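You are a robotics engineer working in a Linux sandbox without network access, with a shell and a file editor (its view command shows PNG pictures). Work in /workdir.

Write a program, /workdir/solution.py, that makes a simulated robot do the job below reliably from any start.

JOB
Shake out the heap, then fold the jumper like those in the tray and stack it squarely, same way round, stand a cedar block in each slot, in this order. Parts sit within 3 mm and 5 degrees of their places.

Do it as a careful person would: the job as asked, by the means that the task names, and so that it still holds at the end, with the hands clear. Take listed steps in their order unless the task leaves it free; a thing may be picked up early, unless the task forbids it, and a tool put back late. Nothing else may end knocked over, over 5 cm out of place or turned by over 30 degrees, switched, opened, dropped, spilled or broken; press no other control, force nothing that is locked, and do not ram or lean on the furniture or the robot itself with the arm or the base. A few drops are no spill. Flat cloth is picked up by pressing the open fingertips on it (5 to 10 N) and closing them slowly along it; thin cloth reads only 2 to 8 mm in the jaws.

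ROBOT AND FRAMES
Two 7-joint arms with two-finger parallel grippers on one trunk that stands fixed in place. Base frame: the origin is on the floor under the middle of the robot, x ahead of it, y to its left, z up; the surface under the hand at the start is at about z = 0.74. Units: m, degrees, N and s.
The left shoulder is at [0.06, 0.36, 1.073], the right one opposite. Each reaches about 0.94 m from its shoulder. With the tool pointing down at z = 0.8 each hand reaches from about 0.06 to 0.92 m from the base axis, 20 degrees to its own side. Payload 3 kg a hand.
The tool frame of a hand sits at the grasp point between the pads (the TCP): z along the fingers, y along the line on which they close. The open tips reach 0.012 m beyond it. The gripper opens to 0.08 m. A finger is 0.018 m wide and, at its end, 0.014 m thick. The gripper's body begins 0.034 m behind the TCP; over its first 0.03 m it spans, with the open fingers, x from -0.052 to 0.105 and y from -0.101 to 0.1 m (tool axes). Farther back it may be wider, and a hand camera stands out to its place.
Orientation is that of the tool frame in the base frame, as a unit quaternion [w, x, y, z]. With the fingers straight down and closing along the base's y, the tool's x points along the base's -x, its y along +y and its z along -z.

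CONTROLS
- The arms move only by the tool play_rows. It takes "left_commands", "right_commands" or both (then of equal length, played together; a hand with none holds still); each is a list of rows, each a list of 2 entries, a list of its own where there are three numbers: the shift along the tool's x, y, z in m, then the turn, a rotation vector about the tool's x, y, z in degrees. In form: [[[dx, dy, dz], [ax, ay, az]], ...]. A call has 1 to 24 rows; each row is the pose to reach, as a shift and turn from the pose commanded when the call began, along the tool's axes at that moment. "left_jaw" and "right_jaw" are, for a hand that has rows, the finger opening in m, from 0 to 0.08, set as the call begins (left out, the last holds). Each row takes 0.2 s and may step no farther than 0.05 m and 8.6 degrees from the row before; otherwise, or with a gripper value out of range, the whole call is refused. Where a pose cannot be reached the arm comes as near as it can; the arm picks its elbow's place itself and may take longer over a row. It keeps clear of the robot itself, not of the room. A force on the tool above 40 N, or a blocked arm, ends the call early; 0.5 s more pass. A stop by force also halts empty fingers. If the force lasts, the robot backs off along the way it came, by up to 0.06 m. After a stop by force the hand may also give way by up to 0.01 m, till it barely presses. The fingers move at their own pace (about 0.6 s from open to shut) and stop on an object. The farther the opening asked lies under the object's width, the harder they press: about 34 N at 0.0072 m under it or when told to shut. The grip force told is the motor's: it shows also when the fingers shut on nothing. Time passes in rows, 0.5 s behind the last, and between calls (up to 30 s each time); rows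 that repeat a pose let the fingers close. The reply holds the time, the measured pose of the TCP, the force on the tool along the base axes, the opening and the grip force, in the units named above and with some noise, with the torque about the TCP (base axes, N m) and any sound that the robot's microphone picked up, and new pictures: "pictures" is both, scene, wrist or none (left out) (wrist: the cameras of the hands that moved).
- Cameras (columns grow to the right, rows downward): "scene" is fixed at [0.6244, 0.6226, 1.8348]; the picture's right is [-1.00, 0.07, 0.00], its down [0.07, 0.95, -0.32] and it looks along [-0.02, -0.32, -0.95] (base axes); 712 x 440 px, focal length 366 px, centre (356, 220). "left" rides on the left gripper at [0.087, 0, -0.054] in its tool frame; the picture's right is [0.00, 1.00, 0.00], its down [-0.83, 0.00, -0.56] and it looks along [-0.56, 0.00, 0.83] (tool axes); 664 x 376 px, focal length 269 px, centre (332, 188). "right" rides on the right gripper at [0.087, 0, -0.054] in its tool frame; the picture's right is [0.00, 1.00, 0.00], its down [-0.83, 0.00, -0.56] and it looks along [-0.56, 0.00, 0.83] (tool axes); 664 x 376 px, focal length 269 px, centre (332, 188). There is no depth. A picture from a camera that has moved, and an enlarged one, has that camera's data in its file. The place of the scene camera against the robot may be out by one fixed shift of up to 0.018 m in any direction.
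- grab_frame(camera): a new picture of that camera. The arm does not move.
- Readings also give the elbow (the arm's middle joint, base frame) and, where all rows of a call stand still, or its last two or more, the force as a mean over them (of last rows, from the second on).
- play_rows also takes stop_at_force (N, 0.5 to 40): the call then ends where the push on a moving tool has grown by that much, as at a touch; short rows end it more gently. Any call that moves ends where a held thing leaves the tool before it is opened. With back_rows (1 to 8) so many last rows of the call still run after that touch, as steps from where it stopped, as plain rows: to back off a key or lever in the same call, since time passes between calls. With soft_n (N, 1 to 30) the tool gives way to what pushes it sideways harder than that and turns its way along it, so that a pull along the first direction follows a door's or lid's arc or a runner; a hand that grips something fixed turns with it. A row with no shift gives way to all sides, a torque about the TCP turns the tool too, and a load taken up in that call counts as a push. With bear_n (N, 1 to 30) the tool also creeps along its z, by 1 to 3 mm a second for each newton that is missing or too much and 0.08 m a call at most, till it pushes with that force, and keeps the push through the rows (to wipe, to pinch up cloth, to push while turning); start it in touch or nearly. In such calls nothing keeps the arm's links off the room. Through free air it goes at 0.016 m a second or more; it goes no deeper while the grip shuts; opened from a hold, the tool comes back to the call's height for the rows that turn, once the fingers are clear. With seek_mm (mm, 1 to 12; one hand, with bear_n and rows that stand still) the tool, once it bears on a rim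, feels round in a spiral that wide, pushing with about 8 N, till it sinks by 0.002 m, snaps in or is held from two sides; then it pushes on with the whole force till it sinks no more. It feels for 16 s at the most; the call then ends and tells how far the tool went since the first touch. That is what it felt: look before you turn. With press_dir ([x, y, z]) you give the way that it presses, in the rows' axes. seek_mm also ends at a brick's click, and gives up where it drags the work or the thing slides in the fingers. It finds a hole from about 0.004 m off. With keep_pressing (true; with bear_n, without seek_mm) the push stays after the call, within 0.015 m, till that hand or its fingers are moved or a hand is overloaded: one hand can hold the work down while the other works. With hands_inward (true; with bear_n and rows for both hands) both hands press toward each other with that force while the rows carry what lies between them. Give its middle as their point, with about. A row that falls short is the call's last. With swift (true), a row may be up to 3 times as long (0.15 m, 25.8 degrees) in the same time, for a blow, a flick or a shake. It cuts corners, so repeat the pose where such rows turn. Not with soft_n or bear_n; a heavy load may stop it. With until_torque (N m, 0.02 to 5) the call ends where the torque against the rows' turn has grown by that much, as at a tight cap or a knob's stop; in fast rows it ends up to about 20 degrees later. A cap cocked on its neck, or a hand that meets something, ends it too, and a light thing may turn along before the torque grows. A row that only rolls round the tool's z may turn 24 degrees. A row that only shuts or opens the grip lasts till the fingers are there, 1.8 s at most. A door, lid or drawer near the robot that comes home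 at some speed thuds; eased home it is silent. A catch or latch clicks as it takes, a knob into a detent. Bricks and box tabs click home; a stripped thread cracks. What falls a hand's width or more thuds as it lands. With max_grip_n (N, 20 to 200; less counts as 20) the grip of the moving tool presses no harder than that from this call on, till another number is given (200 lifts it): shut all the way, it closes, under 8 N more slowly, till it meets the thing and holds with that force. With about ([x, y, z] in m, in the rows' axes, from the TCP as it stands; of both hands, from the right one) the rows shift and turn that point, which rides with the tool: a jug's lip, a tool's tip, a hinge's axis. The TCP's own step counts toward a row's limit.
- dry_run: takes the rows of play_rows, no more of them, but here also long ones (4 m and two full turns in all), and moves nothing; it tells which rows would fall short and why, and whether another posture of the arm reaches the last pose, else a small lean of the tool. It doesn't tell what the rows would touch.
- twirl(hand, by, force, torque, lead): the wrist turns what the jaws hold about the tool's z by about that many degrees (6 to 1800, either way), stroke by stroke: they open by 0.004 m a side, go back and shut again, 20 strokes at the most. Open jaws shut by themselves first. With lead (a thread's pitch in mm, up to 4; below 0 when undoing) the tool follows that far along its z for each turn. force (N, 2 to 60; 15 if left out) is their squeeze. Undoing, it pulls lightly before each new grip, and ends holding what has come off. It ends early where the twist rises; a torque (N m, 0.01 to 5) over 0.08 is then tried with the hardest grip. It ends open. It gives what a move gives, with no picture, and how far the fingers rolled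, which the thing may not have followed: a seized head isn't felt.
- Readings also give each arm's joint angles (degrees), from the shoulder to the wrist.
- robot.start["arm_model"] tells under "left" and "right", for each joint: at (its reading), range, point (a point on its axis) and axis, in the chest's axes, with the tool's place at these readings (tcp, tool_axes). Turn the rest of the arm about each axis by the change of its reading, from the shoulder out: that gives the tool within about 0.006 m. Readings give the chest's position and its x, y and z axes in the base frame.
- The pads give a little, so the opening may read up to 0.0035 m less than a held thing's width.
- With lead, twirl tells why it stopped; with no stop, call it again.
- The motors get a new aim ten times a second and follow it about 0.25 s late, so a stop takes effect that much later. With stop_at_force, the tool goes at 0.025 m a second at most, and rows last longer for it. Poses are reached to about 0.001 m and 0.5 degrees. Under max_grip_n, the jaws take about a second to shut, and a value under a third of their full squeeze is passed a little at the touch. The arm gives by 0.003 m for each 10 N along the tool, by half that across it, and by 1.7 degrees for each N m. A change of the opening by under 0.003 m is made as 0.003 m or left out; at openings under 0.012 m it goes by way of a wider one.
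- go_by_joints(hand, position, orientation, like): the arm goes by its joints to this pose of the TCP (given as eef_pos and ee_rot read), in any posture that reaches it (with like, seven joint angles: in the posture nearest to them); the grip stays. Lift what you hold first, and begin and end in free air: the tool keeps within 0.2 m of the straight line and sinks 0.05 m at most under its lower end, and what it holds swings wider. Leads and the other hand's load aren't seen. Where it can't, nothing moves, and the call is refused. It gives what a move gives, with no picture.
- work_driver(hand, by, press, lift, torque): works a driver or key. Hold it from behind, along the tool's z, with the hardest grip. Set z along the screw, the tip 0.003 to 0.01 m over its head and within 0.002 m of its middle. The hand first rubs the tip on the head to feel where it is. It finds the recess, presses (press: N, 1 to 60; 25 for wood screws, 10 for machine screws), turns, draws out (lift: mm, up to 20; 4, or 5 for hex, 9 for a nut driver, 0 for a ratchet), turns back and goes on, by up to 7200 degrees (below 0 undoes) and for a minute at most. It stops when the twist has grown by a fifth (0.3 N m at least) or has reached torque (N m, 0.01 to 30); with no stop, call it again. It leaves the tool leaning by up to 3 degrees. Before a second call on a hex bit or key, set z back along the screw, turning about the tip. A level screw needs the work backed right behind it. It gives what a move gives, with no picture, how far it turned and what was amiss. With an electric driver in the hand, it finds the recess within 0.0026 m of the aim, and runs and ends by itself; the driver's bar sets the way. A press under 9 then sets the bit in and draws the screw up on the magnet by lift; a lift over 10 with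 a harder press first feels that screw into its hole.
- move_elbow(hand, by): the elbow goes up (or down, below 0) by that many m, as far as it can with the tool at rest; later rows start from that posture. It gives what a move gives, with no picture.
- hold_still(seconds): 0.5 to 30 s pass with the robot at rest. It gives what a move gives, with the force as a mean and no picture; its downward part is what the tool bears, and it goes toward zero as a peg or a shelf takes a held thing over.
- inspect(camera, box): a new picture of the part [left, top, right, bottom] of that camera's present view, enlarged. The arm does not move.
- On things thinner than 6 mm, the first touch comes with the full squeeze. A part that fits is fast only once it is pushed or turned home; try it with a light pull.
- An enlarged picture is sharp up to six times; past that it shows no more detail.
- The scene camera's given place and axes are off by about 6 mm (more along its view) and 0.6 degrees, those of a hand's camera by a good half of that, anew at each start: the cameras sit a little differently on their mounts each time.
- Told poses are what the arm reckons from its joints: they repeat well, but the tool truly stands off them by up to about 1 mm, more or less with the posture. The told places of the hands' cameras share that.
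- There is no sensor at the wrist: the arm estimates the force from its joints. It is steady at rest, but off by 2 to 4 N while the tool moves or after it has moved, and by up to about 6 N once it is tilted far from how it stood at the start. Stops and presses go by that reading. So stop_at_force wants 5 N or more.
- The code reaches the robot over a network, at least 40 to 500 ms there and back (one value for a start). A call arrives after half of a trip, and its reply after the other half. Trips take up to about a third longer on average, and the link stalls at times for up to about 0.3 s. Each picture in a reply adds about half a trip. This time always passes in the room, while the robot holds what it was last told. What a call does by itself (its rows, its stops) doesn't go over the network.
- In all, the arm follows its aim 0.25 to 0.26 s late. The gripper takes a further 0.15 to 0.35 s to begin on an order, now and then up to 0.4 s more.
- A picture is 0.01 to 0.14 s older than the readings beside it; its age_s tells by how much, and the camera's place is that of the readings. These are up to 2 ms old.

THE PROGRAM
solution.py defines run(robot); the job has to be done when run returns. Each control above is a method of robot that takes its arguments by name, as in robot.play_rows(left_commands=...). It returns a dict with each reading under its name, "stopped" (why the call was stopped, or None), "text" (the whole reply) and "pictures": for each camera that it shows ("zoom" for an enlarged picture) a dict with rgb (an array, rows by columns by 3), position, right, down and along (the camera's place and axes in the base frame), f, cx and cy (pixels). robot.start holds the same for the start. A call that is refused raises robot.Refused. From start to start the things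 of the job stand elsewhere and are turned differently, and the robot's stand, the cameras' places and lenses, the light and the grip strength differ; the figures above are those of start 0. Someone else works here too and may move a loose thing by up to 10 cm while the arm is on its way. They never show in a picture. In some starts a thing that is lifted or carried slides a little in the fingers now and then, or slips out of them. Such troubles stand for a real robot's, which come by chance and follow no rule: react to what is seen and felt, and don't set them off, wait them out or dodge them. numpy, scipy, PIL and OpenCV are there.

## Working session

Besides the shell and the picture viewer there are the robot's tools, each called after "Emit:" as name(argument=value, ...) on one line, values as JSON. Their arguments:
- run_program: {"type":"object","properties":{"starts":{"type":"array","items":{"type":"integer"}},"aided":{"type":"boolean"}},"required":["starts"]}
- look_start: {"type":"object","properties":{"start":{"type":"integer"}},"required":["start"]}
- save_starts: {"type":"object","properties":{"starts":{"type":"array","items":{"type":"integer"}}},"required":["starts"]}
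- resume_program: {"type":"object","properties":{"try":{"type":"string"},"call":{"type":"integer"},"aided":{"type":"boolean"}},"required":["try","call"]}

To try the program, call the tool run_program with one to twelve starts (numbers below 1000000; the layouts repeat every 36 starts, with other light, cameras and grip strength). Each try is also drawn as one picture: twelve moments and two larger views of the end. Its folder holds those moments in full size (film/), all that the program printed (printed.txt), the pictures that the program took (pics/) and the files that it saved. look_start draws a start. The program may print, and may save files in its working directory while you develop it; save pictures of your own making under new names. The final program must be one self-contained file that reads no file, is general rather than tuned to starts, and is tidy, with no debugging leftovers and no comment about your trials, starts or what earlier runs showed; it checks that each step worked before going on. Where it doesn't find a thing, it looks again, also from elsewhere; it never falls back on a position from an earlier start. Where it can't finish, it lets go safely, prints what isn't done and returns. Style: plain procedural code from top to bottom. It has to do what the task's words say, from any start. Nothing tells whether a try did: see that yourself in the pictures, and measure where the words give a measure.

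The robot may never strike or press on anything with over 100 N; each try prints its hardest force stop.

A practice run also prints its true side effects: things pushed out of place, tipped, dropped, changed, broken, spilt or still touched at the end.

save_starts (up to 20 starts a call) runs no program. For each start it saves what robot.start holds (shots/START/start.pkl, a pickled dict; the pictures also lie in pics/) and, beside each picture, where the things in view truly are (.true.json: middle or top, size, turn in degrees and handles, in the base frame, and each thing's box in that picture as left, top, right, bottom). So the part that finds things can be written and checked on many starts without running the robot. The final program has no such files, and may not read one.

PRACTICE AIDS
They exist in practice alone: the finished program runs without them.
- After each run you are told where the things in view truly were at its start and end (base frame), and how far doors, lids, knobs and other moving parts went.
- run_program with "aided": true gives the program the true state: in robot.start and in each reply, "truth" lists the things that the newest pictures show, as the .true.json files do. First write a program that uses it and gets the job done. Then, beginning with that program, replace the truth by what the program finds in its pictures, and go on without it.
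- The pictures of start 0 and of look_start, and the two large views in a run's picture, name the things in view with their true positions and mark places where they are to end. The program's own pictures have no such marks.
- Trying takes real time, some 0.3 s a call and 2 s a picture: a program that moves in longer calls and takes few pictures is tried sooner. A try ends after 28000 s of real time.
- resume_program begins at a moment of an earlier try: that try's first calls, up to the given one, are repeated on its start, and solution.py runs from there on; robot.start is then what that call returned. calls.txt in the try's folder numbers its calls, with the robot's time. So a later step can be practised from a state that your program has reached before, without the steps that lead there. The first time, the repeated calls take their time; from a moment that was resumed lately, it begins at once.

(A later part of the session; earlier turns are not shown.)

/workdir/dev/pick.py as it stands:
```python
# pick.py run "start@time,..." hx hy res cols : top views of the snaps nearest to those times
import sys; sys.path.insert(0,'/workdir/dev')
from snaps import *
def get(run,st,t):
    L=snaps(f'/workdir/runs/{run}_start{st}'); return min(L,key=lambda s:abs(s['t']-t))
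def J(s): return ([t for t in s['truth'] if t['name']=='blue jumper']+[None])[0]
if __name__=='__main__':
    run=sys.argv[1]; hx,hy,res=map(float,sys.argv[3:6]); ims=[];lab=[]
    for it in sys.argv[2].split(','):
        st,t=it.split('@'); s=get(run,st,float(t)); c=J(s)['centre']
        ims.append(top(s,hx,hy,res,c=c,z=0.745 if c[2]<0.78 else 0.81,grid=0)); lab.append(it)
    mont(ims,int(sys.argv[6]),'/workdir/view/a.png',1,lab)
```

View /workdir/view/a.png

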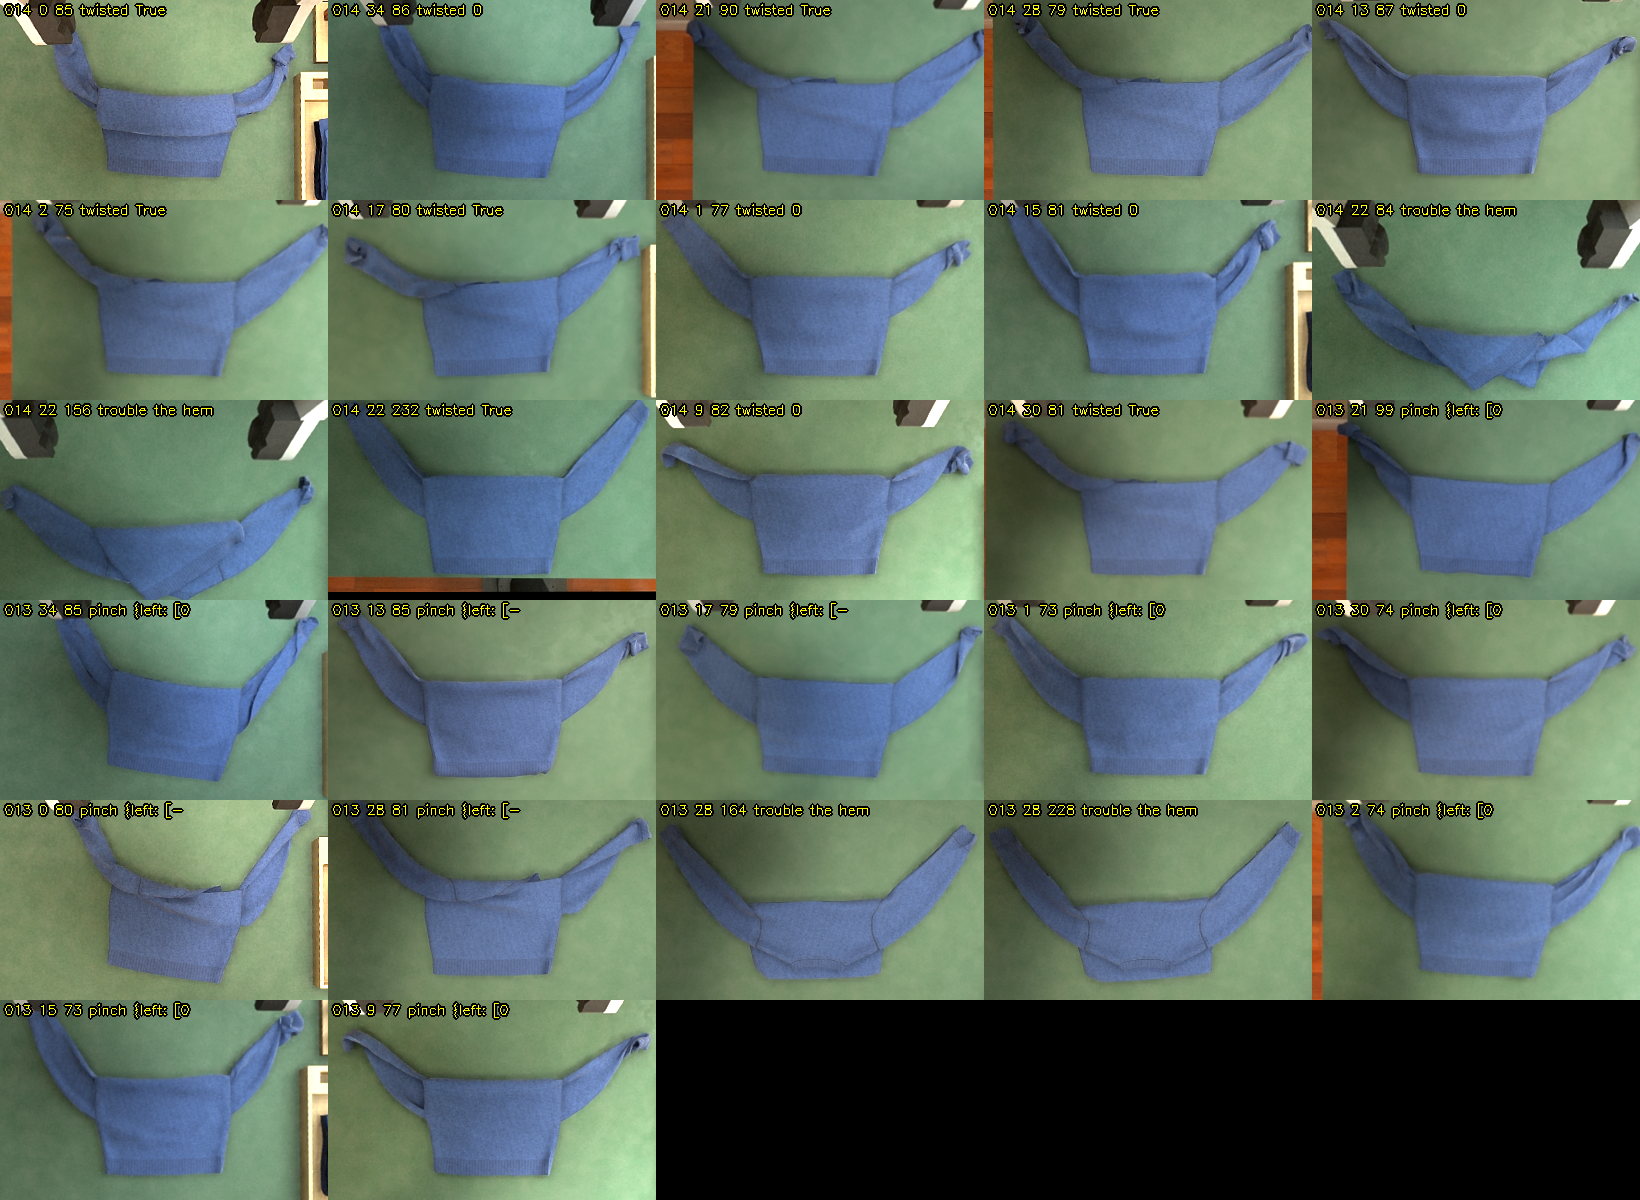

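```bash
cd /workdir && diff <(sed -n '/^def choose_bench/,/^def open_by_hem/p' runs/013_start2/solution.py) <(sed -n '/^def choose_bench/,/^def open_by_hem/p' runs/014_start2/solution.py); for r in 013 014; do for s in 0 34 21 28 13 2 17 1 15 22 9 30; do echo -n "$r $s: "; grep -m1 " end \[" runs/${r}_start$s/log.txt | cut -c8-90 | tr '\n' ' '; grep -m1 "shake_and_lay" runs/${r}_start$s/trace.txt | grep -o -E "[lr] \[[^]]*\]" | tr '\n' ' '; echo; done; done; cat tmp/t13.py
```

```text
36c36
< def drape(yaw):
---
> def drape(yaw, again):
39c39
<     y = STATE["middle"]
---
>     y = max(STATE["middle"], STATE["tray"][1] + 0.44 + 0.06 * again)
55c55
< def take_cuff(end, way):
---
> def take_cuff(end, way, again):
57,58c57
<     untwist = STATE["v"]["untwist"]
<     grip = best_pinch(["right"], end, way, 45, 180.0 if untwist else 0.0)[1]
---
>     grip = best_pinch(["right"], end, way, 45, 0.0 if again else 180.0)[1]
61c60
<     return np.clip(wrap(grip[3] - bearing(way) - 180.0) + untwist - 90, 0, 135) if untwist else 0.0
---
>     return 0.0 if again else np.clip(wrap(grip[3] - bearing(way) - 180.0) - 10, 0, 135)
93,95c92,95
<     move(by_cuffs((-0.2, 0.335, 1.14)), hold=2)
<     move(by_cuffs((-0.2, 0.335, 1.09), (-0.19, 0.335, 1.03), (ahead - 0.02, aside + 0.005, 0.8), (ahead, aside, 0.768)),
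<          step=0.035)
---
>     back = max(-0.26, 0.26 - STATE["bench"][0])
>     move(by_cuffs((back, 0.335, 1.13)), hold=3)
>     move(by_cuffs((back, 0.335, 1.095), (back + 0.16, 0.335, 0.995), (ahead - 0.02, aside + 0.005, 0.8), (ahead, aside, 0.768)),
>          step=0.03)
100c100
< def open_by_hem():
---
> def open_by_hem(high):
013 0: end [0.709, 0.6227] -114.2005 [0.709, 0.6227, 0.752, 65.7995, 0.0, 0.0] l [0.492, 0.676, 1.2, 0, 0, 0] r [0.494, 0.005, 1.196, 0, 0, 0] 
013 34: end [0.7951, 0.5225] -103.6216 [0.7951, 0.5225, 0.752, 76.3784, 0.0, 0.0] l [0.51, 0.615, 1.199, 0, 0, 0] r [0.512, -0.054, 1.196, 80, 0, 0] 
013 21: end [0.7077, -0.0221] -81.9340 [0.7077, -0.0221, 0.752, 68.066, 0.0, 0.0] l [0.55, 0.225, 1.201, -30, 0, 0] r [0.55, -0.443, 1.199, 80, 0, 0] 
013 28: end [0.7017, 0.1859] -88.3880 [0.7017, 0.1859, 0.752, 76.612, 0.0, 0.0] l [0.551, 0.364, 1.2, -15, 0, 0] r [0.551, -0.307, 1.196, 0, 0, 0] 
013 13: end [0.7645, 0.3259] -112.3074 [0.7645, 0.3259, 0.752, 67.6926, 0.0, 0.0] l [0.591, 0.495, 1.2, 0, 0, 0] r [0.592, -0.173, 1.198, 80, 0, 0] 
013 2: end [0.7708, 0.2179] -81.5975 [0.7708, 0.2179, 0.752, 83.4025, 0.0, 0.0] l [0.551, 0.414, 1.2, -15, 0, 0] r [0.552, -0.254, 1.197, 0, -1, 0] 
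013 17: end [0.8577, 0.3307] -86.5676 [0.8561, 0.3288, 0.7536, 48.4324, 7.962, 8.9781] l [0.55, 0.495, 1.2, -45, 0, 0] r [0.551, -0.175, 1.197, 80, 0, 0] 
013 1: end [0.8123, 0.2551] -103.8112 [0.8123, 0.2551, 0.752, 76.1888, 0.0, 0.0] l [0.55, 0.465, 1.199, 0, 0, 0] r [0.551, -0.206, 1.197, 80, 0, 0] 
013 15: end [0.8003, 0.4159] -87.8511 [0.8003, 0.4159, 0.752, 92.1489, 0.0, 0.0] l [0.55, 0.515, 1.2, 0, 0, 0] r [0.549, -0.156, 1.197, 0, 0, 0] 
013 22: end [0.8152, 0.2553] -111.1347 [0.8152, 0.2553, 0.752, 68.8653, 0.0, 0.0] l [0.55, 0.495, 1.2, 0, 0, 0] r [0.55, -0.176, 1.197, 80, 0, 0] 
013 9: end [0.7105, 0.2987] -89.9677 [0.7105, 0.2987, 0.752, 90.0323, 0.0, 0.0] l [0.55, 0.495, 1.2, 0, 0, 0] r [0.554, -0.174, 1.198, 80, -1, 0] 
013 30: end [0.772, 0.1046] -110.8380 [0.772, 0.1046, 0.752, 69.162, 0.0, 0.0] l [0.551, 0.313, 1.2, 0, 0, 0] r [0.549, -0.356, 1.199, 0, 0, 0] 
014 0: end [0.7087, 0.6232] -114.3607 [0.7087, 0.6232, 0.752, 65.6393, 0.0, 0.0] l [0.493, 0.674, 1.2, 0, 0, 0] r [0.494, 0.007, 1.197, 80, 0, 0] 
014 34: end [0.7948, 0.5225] -103.6219 [0.7948, 0.5225, 0.752, 76.3781, 0.0, 0.0] l [0.51, 0.615, 1.199, 0, 0, 0] r [0.511, -0.055, 1.196, 80, 0, 0] 
014 21: end [0.7086, -0.0226] -81.6334 [0.7086, -0.0226, 0.752, 68.3666, 0.0, 0.0] l [0.551, 0.225, 1.2, -30, 0, 0] r [0.551, -0.445, 1.197, 80, 0, 0] 
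014 28: end [0.7011, 0.1863] -89.1282 [0.7011, 0.1863, 0.752, 75.8718, 0.0, 0.0] l [0.551, 0.365, 1.2, -15, 0, 0] r [0.552, -0.304, 1.197, 80, 0, 0] 
014 13: end [0.7644, 0.3263] -112.5654 [0.7644, 0.3263, 0.752, 67.4346, 0.0, 0.0] l [0.592, 0.495, 1.199, 0, 0, 0] r [0.589, -0.174, 1.198, 80, 0, 0] 
014 2: end [0.7702, 0.2181] -81.6656 [0.7702, 0.2181, 0.752, 83.3344, 0.0, 0.0] l [0.551, 0.414, 1.2, -15, 0, 0] r [0.552, -0.255, 1.197, 80, 0, 0] 
014 17: end [0.8582, 0.3308] -86.2828 [0.8566, 0.3289, 0.7536, 48.7172, 7.9173, 9.0175] l [0.55, 0.495, 1.2, -45, 0, 0] r [0.548, -0.174, 1.197, 80, 0, 0] 
014 1: end [0.8123, 0.2545] -103.0627 [0.8123, 0.2545, 0.752, 76.9373, 0.0, 0.0] l [0.55, 0.466, 1.2, 0, 0, 0] r [0.549, -0.204, 1.198, 80, 0, 0] 
014 15: end [0.8009, 0.4157] -87.3671 [0.8009, 0.4157, 0.752, 92.6329, 0.0, 0.0] l [0.551, 0.514, 1.2, 0, 0, 0] r [0.549, -0.155, 1.197, 80, 0, 0] 
014 22: end [0.8162, 0.255] -110.9818 [0.8162, 0.255, 0.752, 69.0182, 0.0, 0.0] l [0.551, 0.494, 1.2, 0, 0, 0] r [0.55, -0.174, 1.197, 80, 0, 0] 
014 9: end [0.712, 0.2976] -88.5364 [0.712, 0.2976, 0.752, 91.4636, 0.0, 0.0] l [0.55, 0.494, 1.2, 0, 0, 0] r [0.549, -0.174, 1.197, 80, 0, 0] 
014 30: end [0.7725, 0.1043] -110.7115 [0.7725, 0.1043, 0.752, 69.2885, 0.0, 0.0] l [0.55, 0.312, 1.2, 0, 0, 0] r [0.552, -0.359, 1.197, 80, 0, 0] 
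import sys; sys.path.insert(0,'/workdir/dev')
from pick import *
run=sys.argv[1]; cols=int(sys.argv[3]); ims=[];lab=[]; first=len(sys.argv)>4
for st in sys.argv[2].split(','):
    L=snaps(f'/workdir/runs/{run}_start{st}')
    k=([i for i,s in enumerate(L) if s['tag']=='shake_out']+[len(L)])[0]
    S=[s for s in L[:k] if s['tag'] in('see_jumper','drape')]
    if first: i=[s['tag'] for s in S].index('drape'); S=S[i:i+2]
    else: S=S[2:]
    for s in S:
        c=np.array(J(s)['centre'])
        if s['tag']=='drape': c=c-[0,0.1,0]
        ims.append(top(s,0.26,0.36,0.0024,c=c,z=0.745,grid=0)); lab.append(f"{st} {s['tag'][:5]} {s['t']:.0f}")
mont(ims,cols,'/workdir/view/a.png',1,lab)
```

```bash
cd /workdir && for r in 013 014; do for s in 0 34 21 28 13 2 17 1 15 22 9 30; do echo -n "$r $s: "; grep "shake_and_lay" runs/${r}_start$s/trace.txt | head -6 | awk '{printf "%s ", $2}'; echo -n " | "; ls runs/${r}_start$s/film | head -6 | tr '\n' ' '; echo; done; done
```

```text
013 0: 59.0 62.8 65.0 69.7 71.7 72.9  | 00_0s.png 01_19s.png 02_32s.png 03_52s.png 04_65s.png 05_84s.png 
013 34: 64.7 67.7 70.0 74.4 75.7 77.1  | 00_0s.png 01_20s.png 02_43s.png 03_65s.png 04_81s.png 05_101s.png 
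013 21: 78.4 81.5 84.0 88.1 89.7 91.2  | 00_0s.png 01_23s.png 02_49s.png 03_68s.png 04_95s.png 05_117s.png 
013 28: 61.1 63.9 66.2 70.8 72.8 74.1  | 00_0s.png 01_19s.png 02_30s.png 03_58s.png 04_78s.png 05_90s.png 
013 13: 64.6 67.6 70.1 74.3 75.7 77.2  | 00_0s.png 01_20s.png 02_48s.png 03_68s.png 04_89s.png 05_116s.png 
013 2: 55.6 58.4 60.6 64.6 65.9 67.1  | 00_0s.png 01_17s.png 02_27s.png 03_48s.png 04_65s.png 05_82s.png 
013 17: 59.7 62.6 65.0 69.0 70.3 71.6  | 00_0s.png 01_18s.png 02_37s.png 03_56s.png 04_76s.png 05_95s.png 
013 1: 55.2 58.0 60.2 64.0 65.2 66.3  | 00_0s.png 01_23s.png 02_55s.png 03_76s.png 04_102s.png 05_129s.png 
013 15: 54.0 56.8 59.0 63.0 64.5 65.7  | 00_0s.png 01_18s.png 02_31s.png 03_54s.png 04_64s.png 05_81s.png 
013 22: 69.1 72.1 74.5 78.7 80.2 81.6  | 00_0s.png 01_20s.png 02_48s.png 03_72s.png 04_98s.png 05_124s.png 
013 9: 57.8 60.6 62.9 66.9 68.1 69.5  | 00_0s.png 01_17s.png 02_28s.png 03_50s.png 04_68s.png 05_80s.png 
013 30: 55.2 58.1 60.3 64.3 65.5 66.7  | 00_0s.png 01_23s.png 02_51s.png 03_77s.png 04_103s.png 05_128s.png 
014 0: 64.3 67.1 69.5 74.7 76.8 78.1  | 00_0s.png 01_19s.png 02_39s.png 03_61s.png 04_82s.png 05_101s.png 
014 34: 64.9 67.9 70.5 75.2 76.6 78.0  | 00_0s.png 01_20s.png 02_41s.png 03_61s.png 04_82s.png 05_103s.png 
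014 21: 68.2 71.4 74.3 79.0 80.5 82.0  | 00_0s.png 01_22s.png 02_48s.png 03_68s.png 04_86s.png 05_112s.png 
014 28: 59.7 62.6 65.2 69.7 71.0 72.2  | 00_0s.png 01_19s.png 02_46s.png 03_65s.png 04_83s.png 05_101s.png 
014 13: 65.4 68.4 71.3 75.9 77.4 78.8  | 00_0s.png 01_20s.png 02_38s.png 03_62s.png 04_83s.png 05_104s.png 
014 2: 55.9 58.6 61.2 65.6 67.0 68.1  | 00_0s.png 01_17s.png 02_36s.png 03_56s.png 04_75s.png 05_94s.png 
014 17: 59.0 61.9 64.7 69.3 70.6 71.9  | 00_0s.png 01_18s.png 02_37s.png 03_59s.png 04_76s.png 05_95s.png 
014 1: 57.6 60.4 63.0 67.4 68.5 69.7  | 00_0s.png 01_17s.png 02_41s.png 03_58s.png 04_77s.png 05_98s.png 
014 15: 61.1 63.9 66.5 71.3 72.5 73.7  | 00_0s.png 01_18s.png 02_40s.png 03_52s.png 04_72s.png 05_89s.png 
014 22: 62.7 65.7 68.5 73.1 74.7 76.3  | 00_0s.png 01_26s.png 02_44s.png 03_73s.png 04_98s.png 05_127s.png 
014 9: 62.5 65.3 68.0 72.4 73.9 75.3  | 00_0s.png 01_17s.png 02_41s.png 03_59s.png 04_79s.png 05_99s.png 
014 30: 61.6 64.4 67.0 71.5 72.8 74.1  | 00_0s.png 01_19s.png 02_35s.png 03_67s.png 04_86s.png 05_106s.png 
```

```bash
cd /workdir && python3 - <<'E'
from PIL import Image, ImageDraw
fs=['014_start21/film/03_68s','014_start28/film/03_65s','014_start2/film/03_56s','014_start17/film/03_59s','014_start30/film/03_67s','014_start1/film/03_58s','013_start0/film/04_65s','013_start34/film/03_65s','013_start13/film/03_68s']
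ims=[Image.open('runs/'+f+'.png').convert('RGB') for f in fs]
print(ims[0].size); w,h=ims[0].size
o=Image.new('RGB',(3*w,3*h))
for k,(f,i) in enumerate(zip(fs,ims)):
    ImageDraw.Draw(i).text((5,25),f,fill=(255,255,0)); o.paste(i,(k%3*w,k//3*h))
o.save('view/a.png')
E
```

```text
(640, 400)
```

View /workdir/view/a.png

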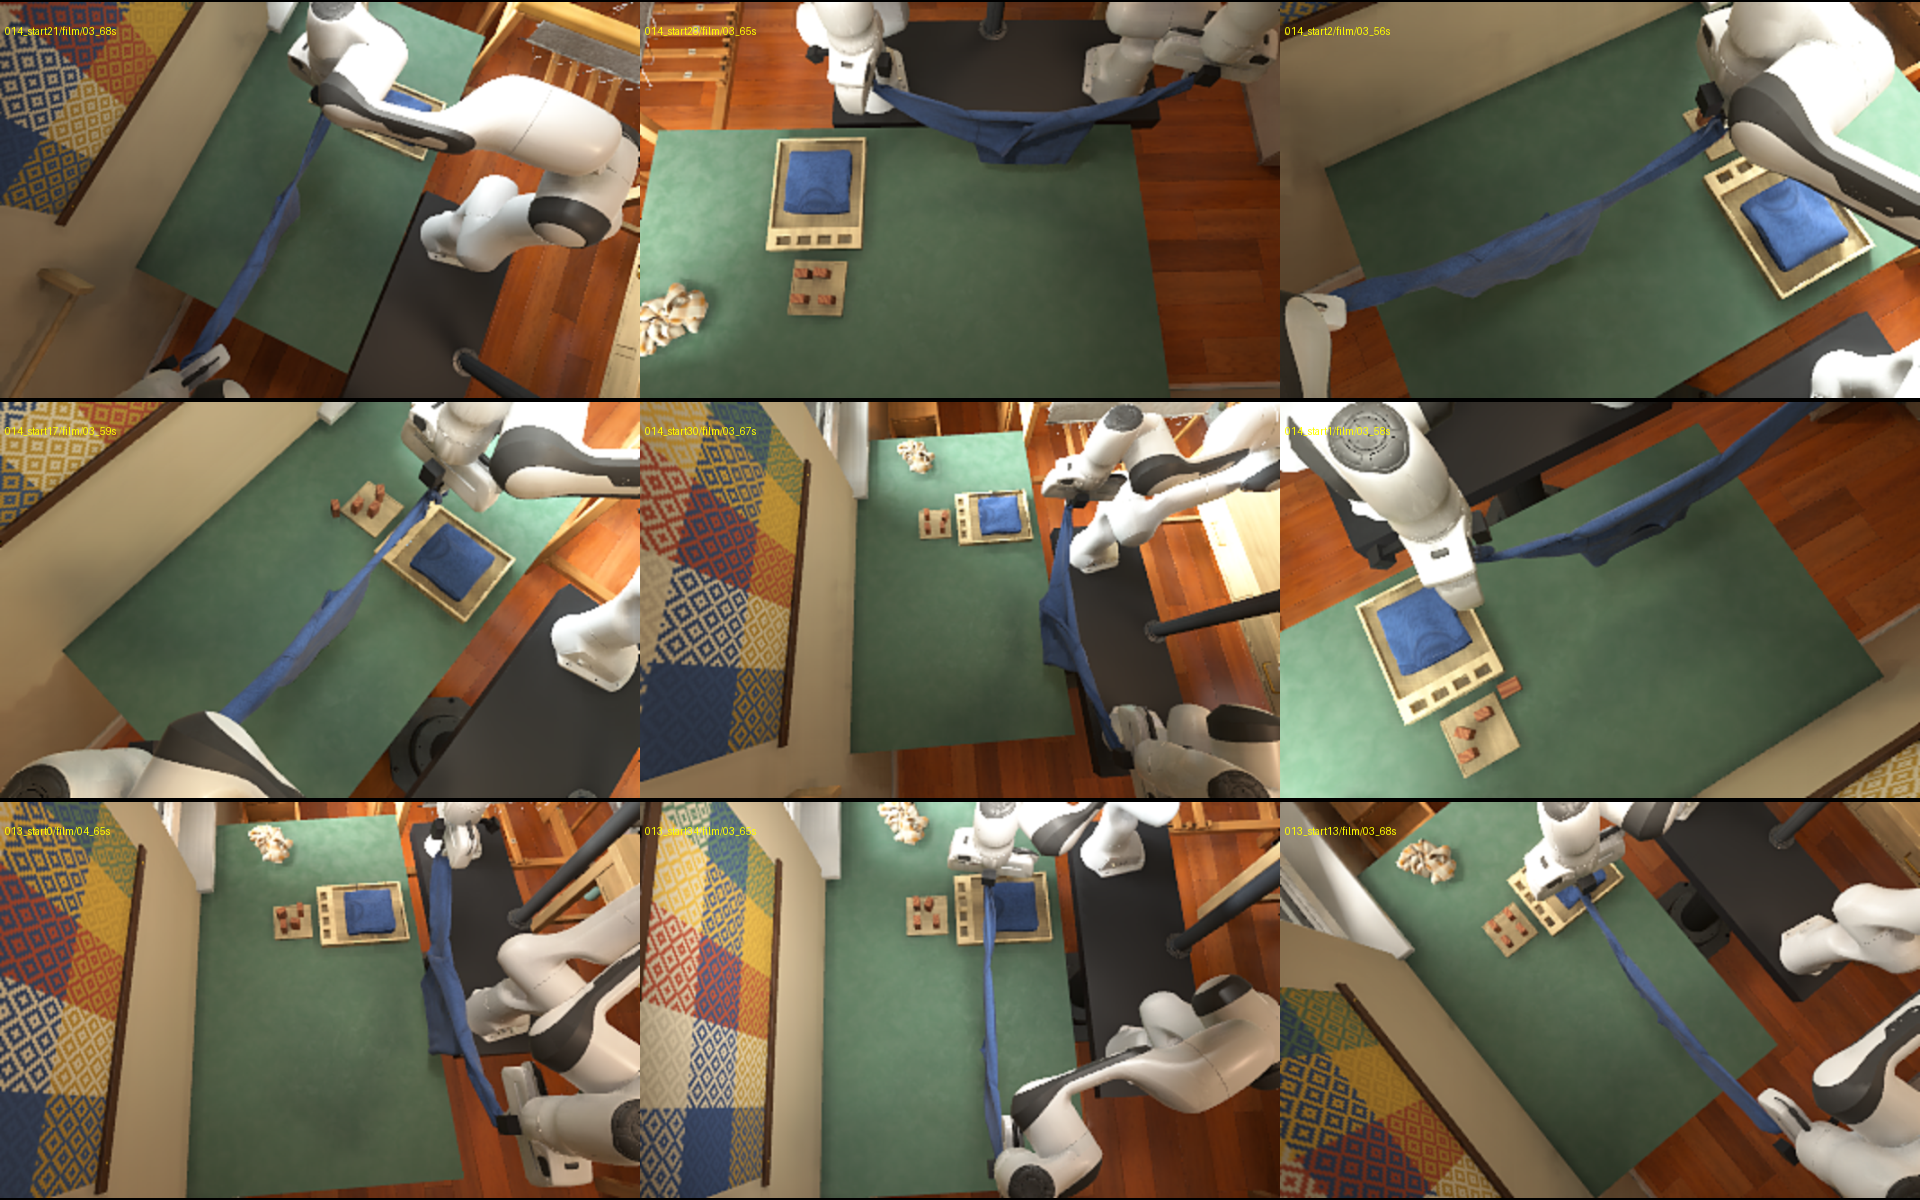

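```bash
cd /workdir && cat src/blockvision.py src/blocks.py; cat dev/exp9.py; cat dev/b.sh dev/build.py dev/dry.py dev/fake.py dev/lint.py
```

```text
# ---------------------------------------------------------------- finding the cedar blocks
# A block is its place, the height of its middle, and its size along its own axes.

STANDING = np.array([0.022, 0.034, 0.05])
BLOCK_SIZES = (STANDING, np.array([0.05, 0.034, 0.022]), np.array([0.05, 0.022, 0.034]))
SEATED = np.array([0.022, 0.034, 0.028])        # what shows of a block in its slot
CUBE = np.array([[x, y, z] for x in (-0.5, 0.5) for y in (-0.5, 0.5) for z in (-0.5, 0.5)])
BOARD = TABLE + 0.008                           # the floor of the board and of the slots


def block_corners(values, size):
    return placed(values, CUBE * (size - 0.0008) + [0.0, 0.0, values[3]])


def with_cedar(picture, without=()):
    """The picture with each pixel's distance outside the cedar, leaving out the boxes with these corners."""
    mask = (redness(picture) > STATE["wood"] + 0.14).astype(np.uint8)
    mask = cv2.morphologyEx(mask, cv2.MORPH_CLOSE, np.ones((3, 3)))
    for corners in without:
        cv2.fillConvexPoly(mask, cv2.convexHull(project(picture, corners).clip(-2000, 2000).astype(np.int32)), 0)
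    distance = ndimage.distance_transform_edt(1 - mask) - ndimage.distance_transform_edt(mask)
    return dict(picture, cedar=ndimage.gaussian_filter(distance - 0.5 + mask, 1.0))


def outline(picture, corners):
    """Points of a box's outline, as weights of its corners, and which of them lie in the picture."""
    pixels = project(picture, corners)
    hull = cv2.convexHull(pixels.astype(np.float32), returnPoints=False).ravel()
    weights = []
    for a, b in zip(hull, np.roll(hull, 1)):
        count = np.clip(int(np.linalg.norm(pixels[a] - pixels[b]) / 4), 1, 20)
        weights += [np.eye(8)[a] * s + np.eye(8)[b] * (1 - s) for s in np.linspace(0, 1, count + 2)[1:-1]]
    seen = project(picture, np.array(weights) @ corners)
    return np.array(weights), ((seen > 2) & (seen < np.array(picture["cedar"].shape[::-1]) - 2)).all(1)


def fit_box(pictures, corners_at, guess, spread):
    """The values that lay a box's outline on the cedar's, and the share of the outline that fits."""
    def errors(steps):
        corners = corners_at(guess + steps * spread)
        return np.concatenate([sample(picture, picture["cedar"], weights[seen] @ corners)
                               for picture, (weights, seen) in zip(pictures, outlines)])

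    def misfit(steps):
        error = errors(steps)
        return np.r_[error / np.sqrt(1 + (error / tolerance) ** 2), 1.5 * steps]

    steps = np.zeros(len(guess))
    for tolerance in (6.0, 2.5, 1.2):
        outlines = [outline(picture, corners_at(guess + steps * spread)) for picture in pictures]
        steps = least_squares(misfit, steps, max_nfev=10).x
    return guess + steps * spread, (abs(errors(steps)) < 1.6).sum() / sum(len(seen) for _, seen in outlines)


def fit_block(pictures, place, z, size):
    values, share = fit_box(pictures, lambda v: block_corners(v, size), np.r_[place, z], [0.005, 0.005, 30.0, 0.002])
    return {"place": values[:3], "z": values[3], "size": size, "share": share}


def blocks_in(pictures, centre, half, least):
    """The blocks in this part of the table whose outlines fit these pictures by at least a share."""
    points = grid(centre, half, TABLE + 0.018, CELL)
    seen = np.array([in_view(picture, points) for picture in pictures])
    red = np.array([sample(picture, picture["cedar"], points) < 0 for picture in pictures])
    left = seen.any(0) & (red | ~seen).all(0) & (points[..., 0] > STATE["home"][0] - 0.17)
    blocks = []
    for _ in range(8):
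        depth = ndimage.distance_transform_edt(left) * CELL
        if depth.max() < 0.007:
            break
        spot = points[np.unravel_index(np.argmax(ndimage.gaussian_filter(depth, 3)), depth.shape)][:2]
        floor = TRAY_TOP if (abs(own(STATE["tray"], spot) - [0.131, 0.0]) < [0.035, 0.13]).all() else BOARD - 0.003
        block = max((fit_block(pictures, np.r_[spot, turn], floor + size[2] / 2, size)
                     for size in BLOCK_SIZES for turn in (0.0, 60.0, 120.0)), key=lambda b: b["share"])
        left &= np.linalg.norm(points[..., :2] - spot, axis=-1) > 0.014
        if block["share"] > least:
            left &= (abs(own(block["place"], points)) > block["size"][:2] / 2 + 0.006).any(-1)
            if all(np.linalg.norm(block["place"][:2] - b["place"][:2]) > 0.018 for b in blocks):
                blocks.append(block)
    return blocks
# ---------------------------------------------------------------- standing the blocks
# A hold is a block's middle in the tool's axes and its pitch between the pads.

CARRY = BOARD + 0.11                    # the TCP with a held block just above standing ones


def holds_block():
    return reading("right", "width") > 0.015 and reading("right", "grip_force") > 10


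def slot_place(k):
    return np.r_[placed(STATE["tray"], SLOTS[k]), STATE["tray"][2]]


def free_place():
    """A bare spot beside the tray, turned so that the hand can lie over it."""
    xy = np.array([0.48, max(STATE["tray"][1] + 0.32, -0.1)])
    return np.r_[xy, bearing(xy - SHOULDER["right"][:2]) + 90.0]


def empty_slots():
    """Looks at the slots and tells in which of them no block stands."""
    picture = with_cedar(look("right", placed(STATE["tray"], (0.125, 0.0)), 0.22, STATE["tray"][2] + 150))
    tray, _, support = fit_tray([picture], STATE["tray"])
    if support < 40:
        check_tray()
        picture = with_cedar(look("right", placed(STATE["tray"], (0.125, 0.0)), 0.22, STATE["tray"][2] + 90))
        tray = fit_tray([picture], STATE["tray"])[0]
    STATE["tray"] = tray
    fits = [fit_block([picture], slot_place(k), TRAY_TOP + SEATED[2] / 2, SEATED) for k in range(4)]
    log("slots", tray, support, [(round(f["share"], 2), np.round(own(slot_place(k), f["place"][:2]), 4), round(f["z"], 4)) for k, f in enumerate(fits)])  # dev
    return [k for k, fit in enumerate(fits) if fit["share"] < 0.4 or abs(wrap(fit["place"][2] - tray[2])) > 12
            or np.linalg.norm(fit["place"][:2] - slot_place(k)[:2]) > 0.006]


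def find_blocks(spots, empty):
    """The loose blocks at the first of these spots that has any; blocks that lie askew come last."""
    seated = [block_corners(np.r_[slot_place(k), TRAY_TOP + SEATED[2] / 2], SEATED + 0.006)
              for k in range(4) if k not in empty]
    views = []
    for spot in spots:
        views.append([with_cedar(look("right", spot + [dx, 0.0], 0.33, 90.0), seated) for dx in (-0.09, 0.05)])
        blocks = blocks_in(views[-1], spot, (0.22, 0.15), 0.55)
        log("blocks", blocks)  # dev
        if blocks:
            return blocks
    for spot, pictures in zip(spots, views):
        blocks = blocks_in(pictures, spot, (0.22, 0.15), 0.3)
        if blocks:
            return blocks
    raise Trouble("no more blocks are to be seen")


def clearance(pose, opening, points):
    """How far these points keep from the open fingers and from the gripper's body."""
    x, y, z = rotation(pose).inv().apply(points - pose[:3]).T
    fingers = np.max([abs(x) - 0.009, abs(abs(y) - opening / 2 - 0.008) - 0.008, z - 0.012], axis=0)
    body = np.max([abs(x - 0.0265) - 0.0785, abs(y) - 0.1, z + 0.034], axis=0)
    return min(fingers.min(), body.min() + 0.002)


def top_face(place, size, z):
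    x, y = np.meshgrid(*[np.linspace(-side / 2, side / 2, int(side / 0.005) + 2) for side in size[:2]])
    return placed(place, np.stack([x, y, z + 0 * x], -1).reshape(-1, 3))


def best_grip(blocks, empty, failed):
    """The block that is best taken next, the pose for it, its width between the pads and the jaws' opening."""
    fixed = [top_face(slot_place(k), STANDING, BOARD + 0.05) for k in range(4) if k not in empty]
    fixed += [top_face(STATE["tray"], 2 * TRAY_HALF, TRAY_TOP), top_face(STATE["pile"], np.full(2, 0.2), 0.835)]
    choices = []
    for block in blocks:
        xy, turn, size = block["place"][:2], block["place"][2], block["size"]
        points = np.concatenate(fixed + [top_face(b["place"], b["size"], b["z"] + b["size"][2] / 2)
                                         for b in blocks if b is not block])
        points = points[np.argsort(np.linalg.norm(points[:, :2] - xy, axis=1))[:1500]]
        lying = 0.0 if size is STANDING else 0.006
        for width, closing, handicap in ((size[1], turn + 90, lying), (size[0], turn, lying + 0.009)):
            for yaw in jaw_yaws("right", xy, heading(closing)):
                for depth, gap in ((0.005, 0.012), (0.005, 0.007), (-0.002, 0.012), (-0.002, 0.007)):
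                    pose = within_reach("right", make_pose(xy, block["z"] + size[2] / 2 - depth, yaw))
                    room = min(clearance(pose, width + gap, points), 0.005)
                    score = room - 6 * max(0.002 - room, 0.0) - handicap + 0.3 * depth + 0.6 * gap
                    score -= 5e-6 * abs(yaw - 150) + 2e-4 * np.linalg.norm(pose[4:])
                    score -= sum(0.012 + 0.006 * (abs(old[2] - pose[2]) < 0.004) for old in failed
                                 if np.linalg.norm(old[:2] - xy) < 0.01 and abs(wrap(old[3] - yaw, 180.0)) < 30)
                    choices.append((score, block, pose, width, width + gap))
    return max(choices, key=lambda choice: choice[0])[1:]


def grip_block(pose, opening):
    """Comes down on a block from just above it, shuts on it and lifts it."""
    move({"right": shifted(pose, dz=0.027)}, jaw={"right": opening}, hold=1)
    if move({"right": pose}, stop_at_force=8)["stopped"]:
        if pose_of("right")[2] > pose[2] + 0.009:
            raise Missed("a finger met something beside the block")
        move({"right": shifted(pose_of("right"), dz=0.002)})
    set_jaws({"right": 0.0}, max_grip_n=35)
    if not holds_block():
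        raise Missed("the block is not between the pads")
    move({"right": at_height(pose, max(CARRY, pose[2] + 0.03))}, step=0.03)


def pick_block(block, pose, opening):
    """Checks from close by that the block is still there and picks it up; gives the hold."""
    travel("right", at_height(pose, 0.93))
    move({"right": shifted(pose, dz=0.045)}, hold=1, jaw={"right": 0.06}, pictures="wrist")
    snap(picture_of("right"))  # dev
    seen = fit_block([with_cedar(picture_of("right"))], block["place"], block["z"], block["size"])
    log("pick", block, seen, pose, opening)  # dev
    if seen["share"] < 0.55 * block["share"] or np.linalg.norm(seen["place"][:2] - block["place"][:2]) > 0.007:
        raise Trouble("the block is no longer where it stood")
    grip_block(shifted(pose, *(seen["place"][:2] - block["place"][:2]) / 2), opening)
    return np.array([0.0, 0.0, pose[2] - block["z"], pose[4:] @ heading(pose[3])])


def held_corners(hold):
    corners = Rotation.from_rotvec([0.0, hold[3], 0.0], degrees=True).apply(CUBE * (STANDING - 0.0008))
    return reading("right", "eef_pos") + tool_turn("right").apply(hold[:3] + corners)


def measure_hold(hold):
    """Where the block sits between the pads now."""
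    picture = with_cedar(picture_of("right"))
    snap(picture_of("right"))  # dev
    fits = [fit_box([picture], held_corners, hold + [0.0, 0.0, dz, pitch], np.array([0.003, 0.001, 0.003, 2.0]))
            for dz, pitch in ((0.0, 0.0), (0.006, 0.0), (0.003, 12.0), (0.003, -12.0))]
    hold, share = max(fits, key=lambda fit: round(fit[1], 1))
    log("hold", hold, share, reading("right", "width"))  # dev
    if share < 0.4 or abs(hold[3]) > 16:
        raise Trouble("the block sits askew in the fingers")
    return hold


def upright_pose(place, floor, hold):
    """The pose at which the held block stands upright at a place."""
    pose = make_pose(place, floor + STANDING[2] / 2, place[2], heading(place[2]) * hold[3])
    pose[:3] -= rotation(pose).apply(hold[:3])
    return pose


def release_block():
    """Opens just enough to be free of the block and rises."""
    set_jaws({"right": min(reading("right", "width") + 0.009, 0.08)})
    move({"right": [shifted(pose_of("right"), dz=0.025), at_height(pose_of("right"), 0.9)]}, step=0.025)


def set_aside():
    """Sets the held block down on the bare table."""
    place = free_place()
    pose = make_pose(place, CARRY + 0.01, place[2])
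    beyond = make_pose((max(pose_of("right")[0], STATE["tray"][0] + 0.16), place[1] - 0.1), pose[2], place[2])
    move({"right": [at_height(pose_of("right"), pose[2]), beyond, pose, at_height(pose, 0.81)]})
    move({"right": at_height(pose, TOUCH + 0.002)}, stop_at_force=7)
    release_block()


def stand_up():
    """Takes the block that lies at the free place near one end and tips it onto the other."""
    place = free_place()
    way = heading(place[2])
    pose = make_pose(place[:2] - 0.014 * way, TABLE + 0.016, place[2], 19 * way)
    opening = reading("right", "width") + 0.004
    move({"right": shifted(pose, dz=0.07)})
    grip_block(pose, opening)
    tipped = make_pose(place, 0.88, place[2], -62 * way)
    move({"right": [tipped, at_height(tipped, 0.805)]})
    move({"right": at_height(tipped, TABLE + 0.037)}, stop_at_force=7)
    set_jaws({"right": 0.06})
    back = shifted(pose_of("right"), *(0.04 * way), 0.025)
    move({"right": [back, at_height(back, 0.9), make_pose(back, 0.93, place[2])]})


def insert_block(k, hold):
    """Puts the held block into a slot, by one picture of both."""
    for _ in range(3):
        hover = upright_pose(slot_place(k) + [0, 0, 180], TRAY_TOP + 0.012, hold)
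        move({"right": [at_height(hover, max(CARRY, pose_of("right")[2])), shifted(hover, dz=0.025)]})
        move({"right": hover}, hold=1, stop_at_force=8, pictures="wrist")
        hold = measure_hold(hold)
        tray, _, support = fit_tray([picture_of("right")], STATE["tray"])
        log("hover", tray, support)  # dev
        if support > 30:
            STATE["tray"] = tray
        home = upright_pose(slot_place(k) + [0, 0, 180], BOARD, hold)
        move({"right": [shifted(home, dz=0.028), shifted(home, dz=-0.001)]}, stop_at_force=8)
        if 0.004 < pose_of("right")[2] - home[2] < 0.027 and holds_block():
            play({"right": [None] * 3}, bear_n=8, seek_mm=3)
            log("seek")  # dev
        log("in", pose_of("right") - home)  # dev
        if pose_of("right")[2] < home[2] + 0.008:
            release_block()
            return
        move({"right": at_height(pose_of("right"), CARRY)})
    raise Trouble("the block does not go into its slot")


def stand_blocks():
    """Stands a cedar block in each slot; one that lies or is hemmed in goes by way of the bare table."""
    travel("right", view_pose("right", STATE["tray"], 0.3, 90.0))
    board = placed(STATE["home"], (0.27, 0.0))
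    spots = [board, board + [0.0, 0.2], board - [0.0, 0.2], free_place()[:2], STATE["tray"][:2] + [0.1, 0.0]]
    empty, blocks, first, failed = empty_slots(), [], [], []
    for _ in range(16):
        blocks = blocks or find_blocks(first + spots, empty)
        block, pose, width, opening = best_grip(blocks, empty, failed)
        blocks, first = [other for other in blocks if other is not block], []
        try:
            hold = pick_block(block, pose, opening)
            if block["size"] is STANDING and abs(reading("right", "width") - STANDING[1]) < 0.004:
                insert_block(empty[0], hold)
            else:
                blocks, first = [], [free_place()[:2]]
                set_aside()
                if block["size"] is not STANDING and width == block["size"][1] and block["share"] > 0.55:
                    stand_up()
                continue
        except Trouble as trouble:
            log("trouble", trouble)  # dev
            blocks = []
            if isinstance(trouble, Missed):
                failed.append(pose)
            if holds_block():
                first = [free_place()[:2]]
                attempt(set_aside)
        empty = empty_slots()
        if not empty:
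            return
    raise Trouble("%d slots are still empty" % len(empty))
def var(drape,untwist,flap,sleeve): return dict(drape=drape,untwist=untwist,flap=flap,sleeve=sleeve,tries=3)
VAR={0:var(-25,0,0.115,0),34:var(-45,80,0.115,80),21:var(-25,80,0.09,80),28:var(-25,0,0.115,80),13:var(-25,80,0.115,0),2:var(-45,0,0.09,0),
     17:var(-25,80,0.115,80),1:var(0,80,0.09,80),15:var(-45,0,0.09,80),22:var(-45,80,0.115,0),9:var(0,80,0.115,80),30:var(-25,0,0.09,80)}
def run(robot):
    STATE.update(robot=robot,reply=robot.start,yaw={'left':0.0,'right':0.0},mount={h:np.zeros(6) for h in HANDS}); t0=time.time()
    V=STATE['v']=VAR[which(robot)]
    try:
        find_tray(); STATE['home']=STATE['tray'].copy(); choose_bench(); log('bench',STATE['bench'],V)
        stack_jumper(fold_jumper(shake_out(STATE['home'][:2]+[0.3,0.74])))
        snap(look('right',STATE['pile'][:2]+[0.03,0],0.25),'end'); snap(look('right',STATE['pile'],0.25,90),'end2')
        log('real',int(time.time()-t0))
        if which(robot) in (1,30,0): stand_blocks(); slide_tray(STATE['home'])
        park('right')
    except Exception:
        import traceback; print(traceback.format_exc()[-300:])
    print('t',STATE['reply']['t'],'real',int(time.time()-t0))
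#!/bin/bash
cd /workdir; python3 dev/build.py src/core.py src/tray.py src/survey.py "$@"
import sys,pickle,json,re
ST={};TR={}
for s in range(36):
    d=pickle.load(open(f'/workdir/shots/{s}/start.pkl','rb')); ST[s]=d['left_eef_pos']+d['right_eef_pos']
    T={t['name']:t for c in ['scene','left','right'] for t in json.load(open(f'/workdir/shots/{s}/pics/000_{c}.true.json'))['things']}
    if 'woollens tray' in T: TR[s]=T['woollens tray']['centre'][:2]
    elif 'cedar block board' in T: c=T['cedar block board']['centre']; TR[s]=[round(c[0]-0.26,3),round(c[1]-0.01,3)]
final='--final' in sys.argv
t=''.join(open(f).read().rstrip()+'\n\n\n' for f in sys.argv[1:] if not f.startswith('--')).replace('__STARTS__',repr(ST)).replace('__TRAYS__',repr(TR))
if final: t=''.join(l for l in t.splitlines(True) if not l.rstrip().endswith('# dev'))
open('/workdir/solution.py','w').write(t.rstrip()+'\n'); compile(t,'s','exec')
# dry rehearsal of solution.py with synthetic cloth maps: Python errors, reach, body height
import sys,os,json,re; sys.path.insert(0,'/workdir/dev'); os.chdir('/workdir/tmp')
from fake import *; import cv2
TR=eval(os.popen("cd /workdir; python3 - <<'X'\nimport re\nexec(open('dev/build.py').read().split('final=')[0]); print(TR)\nX").read())
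for st in map(int,sys.argv[1:]):
    G={}; exec(open('/workdir/solution.py').read(),G); S=G['STATE']; x0,y0=TR.get(st,(.482,-.36))
    pic=dict(pickle.load(open(f'/workdir/shots/{st}/start.pkl','rb'))['pictures']['left'])
    rob=Fake(st,pic); G['snap']=lambda *a,**k:None; worst={}
    def names():
        f=sys._getframe(1); N=[]
        while f: N.append(f.f_code.co_name); f=f.f_back
        return N
    def trace(paths,options):
        N=[n for n in names()[1:] if n not in('play','move','travel','trace','attempt','set_jaws','let_go','pinch','carry','come_over','park','see_jumper','<dictcomp>','swing','insist','lay_over')][0]
        for h,P in paths.items():
            for p in list(P)+[G['pose_of'](h)]:
                if p is None: continue
                w=worst.setdefault(N+h[0],[0,0,9,999]); w[:]=[max(w[0],np.linalg.norm(p[4:])),max(w[1],G['overreach'](h,p)),min(w[2],G['body_height'](p)),min(w[3],G['wrist_room'](h,p,p[3]))]
    G['trace']=trace
    def ft(): S['tray']=np.r_[x0,y0,0.]; S['wood']=0
    G['find_tray']=ft; G['check_tray']=lambda:(pic,np.r_[S['tray'][:2]-[0.026,0],0.])
    def sl(goal): S['tray']=goal
    G['slide_tray']=sl; G['front_seam']=lambda *a:(0.0,0); G['overhang']=lambda:np.zeros(4)
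    def cm(picture,centre,half=(0.3,0.5)):
        N=names(); P=G['grid'](centre,half,0.744,0.002)[...,:2]; b=S['bench']; m=np.zeros(P.shape[:2],np.uint8)
        def poly(Q): cv2.fillPoly(m,[((np.array(Q)-P[0,0])/0.002)[:,::-1].astype(np.int32)],1)
        def sym(Q,o): Q=np.array(Q); poly(np.r_[Q,Q[::-1]*[1,-1]]+o)
        F=b+[-0.135,0]
        if 'take_end' in N: c=np.array([x0+0.37,y0+0.74]); poly(c+[[.1,.1],[.1,-.1],[.01,-.1],[.01,-.125],[-.01,-.125],[-.01,-.1],[-.1,-.1],[-.1,.1]])
        elif 'drape' in N: poly([[.48,b[1]-.17],[.52,b[1]-.17],[.6,b[1]+.3],[.4,b[1]+.3]])
        elif 'open_by_hem' in N: sym([[-.21,.128],[-.09,.147],[0.1,.3],[0.13,0.28],[0,.15]],b)
        elif 'shake_out' in N: sym([[0,.045],[.045,.15],[.27,.35],[.3,.31],[.155,.149],[.25,.143],[.353,.124]],F+[-0.001,0])
        elif 'fold_side' in N:
            S['n']=S.get('n',0)+1
            if S['n']%2: sym([[0,.045],[.03,.09],[.17,.27],[.2,.25],[.15,.09],[.353,.12]],F)
            else: sym([[0,.09],[.353,.09]],F)
        elif 'tuck_in' in N or 'take_shoulders' in N: sym([[0,.09],[.353,.09]],F)
        else: sym([[.175,.09],[.35,.09]],F)
        return P,m>0
    G['cloth_map']=cm
    if 'VAR' in G and st not in G['VAR']: G['VAR'][st]=list(G['VAR'].values())[0]
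    if 'stand_blocks' in G: G['stand_blocks']=lambda:None
    print('==',st,x0,y0); G['run'](rob)
    print('  ',rob.calls,'calls;',' '.join('%s:%d/%d/%d/%d'%(k,w[0],1000*w[1],1000*(w[2]-0.74),w[3]) for k,w in worst.items() if w[0]>22 or w[1]>0.001 or w[2]<0.748 or w[3]<20))
# kinematic stand-in that only checks row limits and call formats
import numpy as np,pickle,json,copy
from scipy.spatial.transform import Rotation as R
class Fake:
    class Refused(Exception): pass
    def __init__(s,n,pic=None,truth=None):
        s.start=pickle.load(open(f'/workdir/shots/{n}/start.pkl','rb')); T={}
        for c in ['scene','left','right']:
            for t in json.load(open(f'/workdir/shots/{n}/pics/000_{c}.true.json'))['things']: T[(t['name'],tuple(t['centre']))]=t
        s.start['truth']=list(T.values()); s.r=copy.deepcopy(s.start); s.pic=pic; s.truth=truth; s.calls=0
    def play_rows(s,**k):
        s.calls+=1; r=copy.deepcopy(s.r); L=set()
        for h in ('left','right'):
            rows=k.get(h+'_commands')
            if rows is None: assert h+'_jaw' not in k; continue
            L.add(len(rows)); assert 1<=len(rows)<=24; json.dumps(rows)
            p=np.zeros(3); q=R.identity(); f=3 if k.get('swift') else 1
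            for a,b in rows:
                assert np.linalg.norm(np.array(a)-p)<=0.05*f,('step',np.linalg.norm(np.array(a)-p)); Q=R.from_rotvec(b,degrees=True)
                assert np.degrees((q.inv()*Q).magnitude())<=8.6*f,'turn'; p=np.array(a); q=Q
            w,x,y,z=r[h+'_ee_rot']; R0=R.from_quat([x,y,z,w]); r[h+'_eef_pos']=(np.array(r[h+'_eef_pos'])+R0.apply(p)).tolist()
            x,y,z,w=(R0*q).as_quat(); r[h+'_ee_rot']=[w,x,y,z]
            if h+'_jaw' in k: r[h+'_width']=max(k[h+'_jaw'],0.003)
        assert len(L)==1; r['text']=''; r['stopped']=None; r['t']+=0.2*L.pop()+0.9
        if s.pic is not None: r['pictures']={c:s.pic for c in ('scene','left','right')}
        if s.truth is not None: r['truth']=s.truth
        s.r=r; return r
    def go_by_joints(s,hand,position,orientation,like=None):
        r=copy.deepcopy(s.r); r[hand+'_eef_pos']=list(position); r[hand+'_ee_rot']=list(orientation); r[hand+'_joint angles']=list(like); r['t']+=3; r['text']=''; r['stopped']=None; s.r=r; return r
    def grab_frame(s,camera):
        r=copy.deepcopy(s.r); r['pictures']={camera:s.pic}; return r
# undefined global names and unused top-level names
import ast,sys,builtins,symtable
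src=open('/workdir/solution.py').read(); st=symtable.symtable(src,'s','exec'); G={s.get_name() for s in st.get_symbols() if s.is_assigned() or s.is_imported() or s.is_namespace()}
used=set()
def walk(t):
    for s in t.get_symbols():
        if s.is_global() and s.is_referenced():
            used.add(s.get_name())
            if s.get_name() not in G and not hasattr(builtins,s.get_name()): print('undefined',s.get_name(),'in',t.get_name())
    for c in t.get_children(): walk(c)
walk(st); print('unused',sorted(G-used-{'run'}))
```

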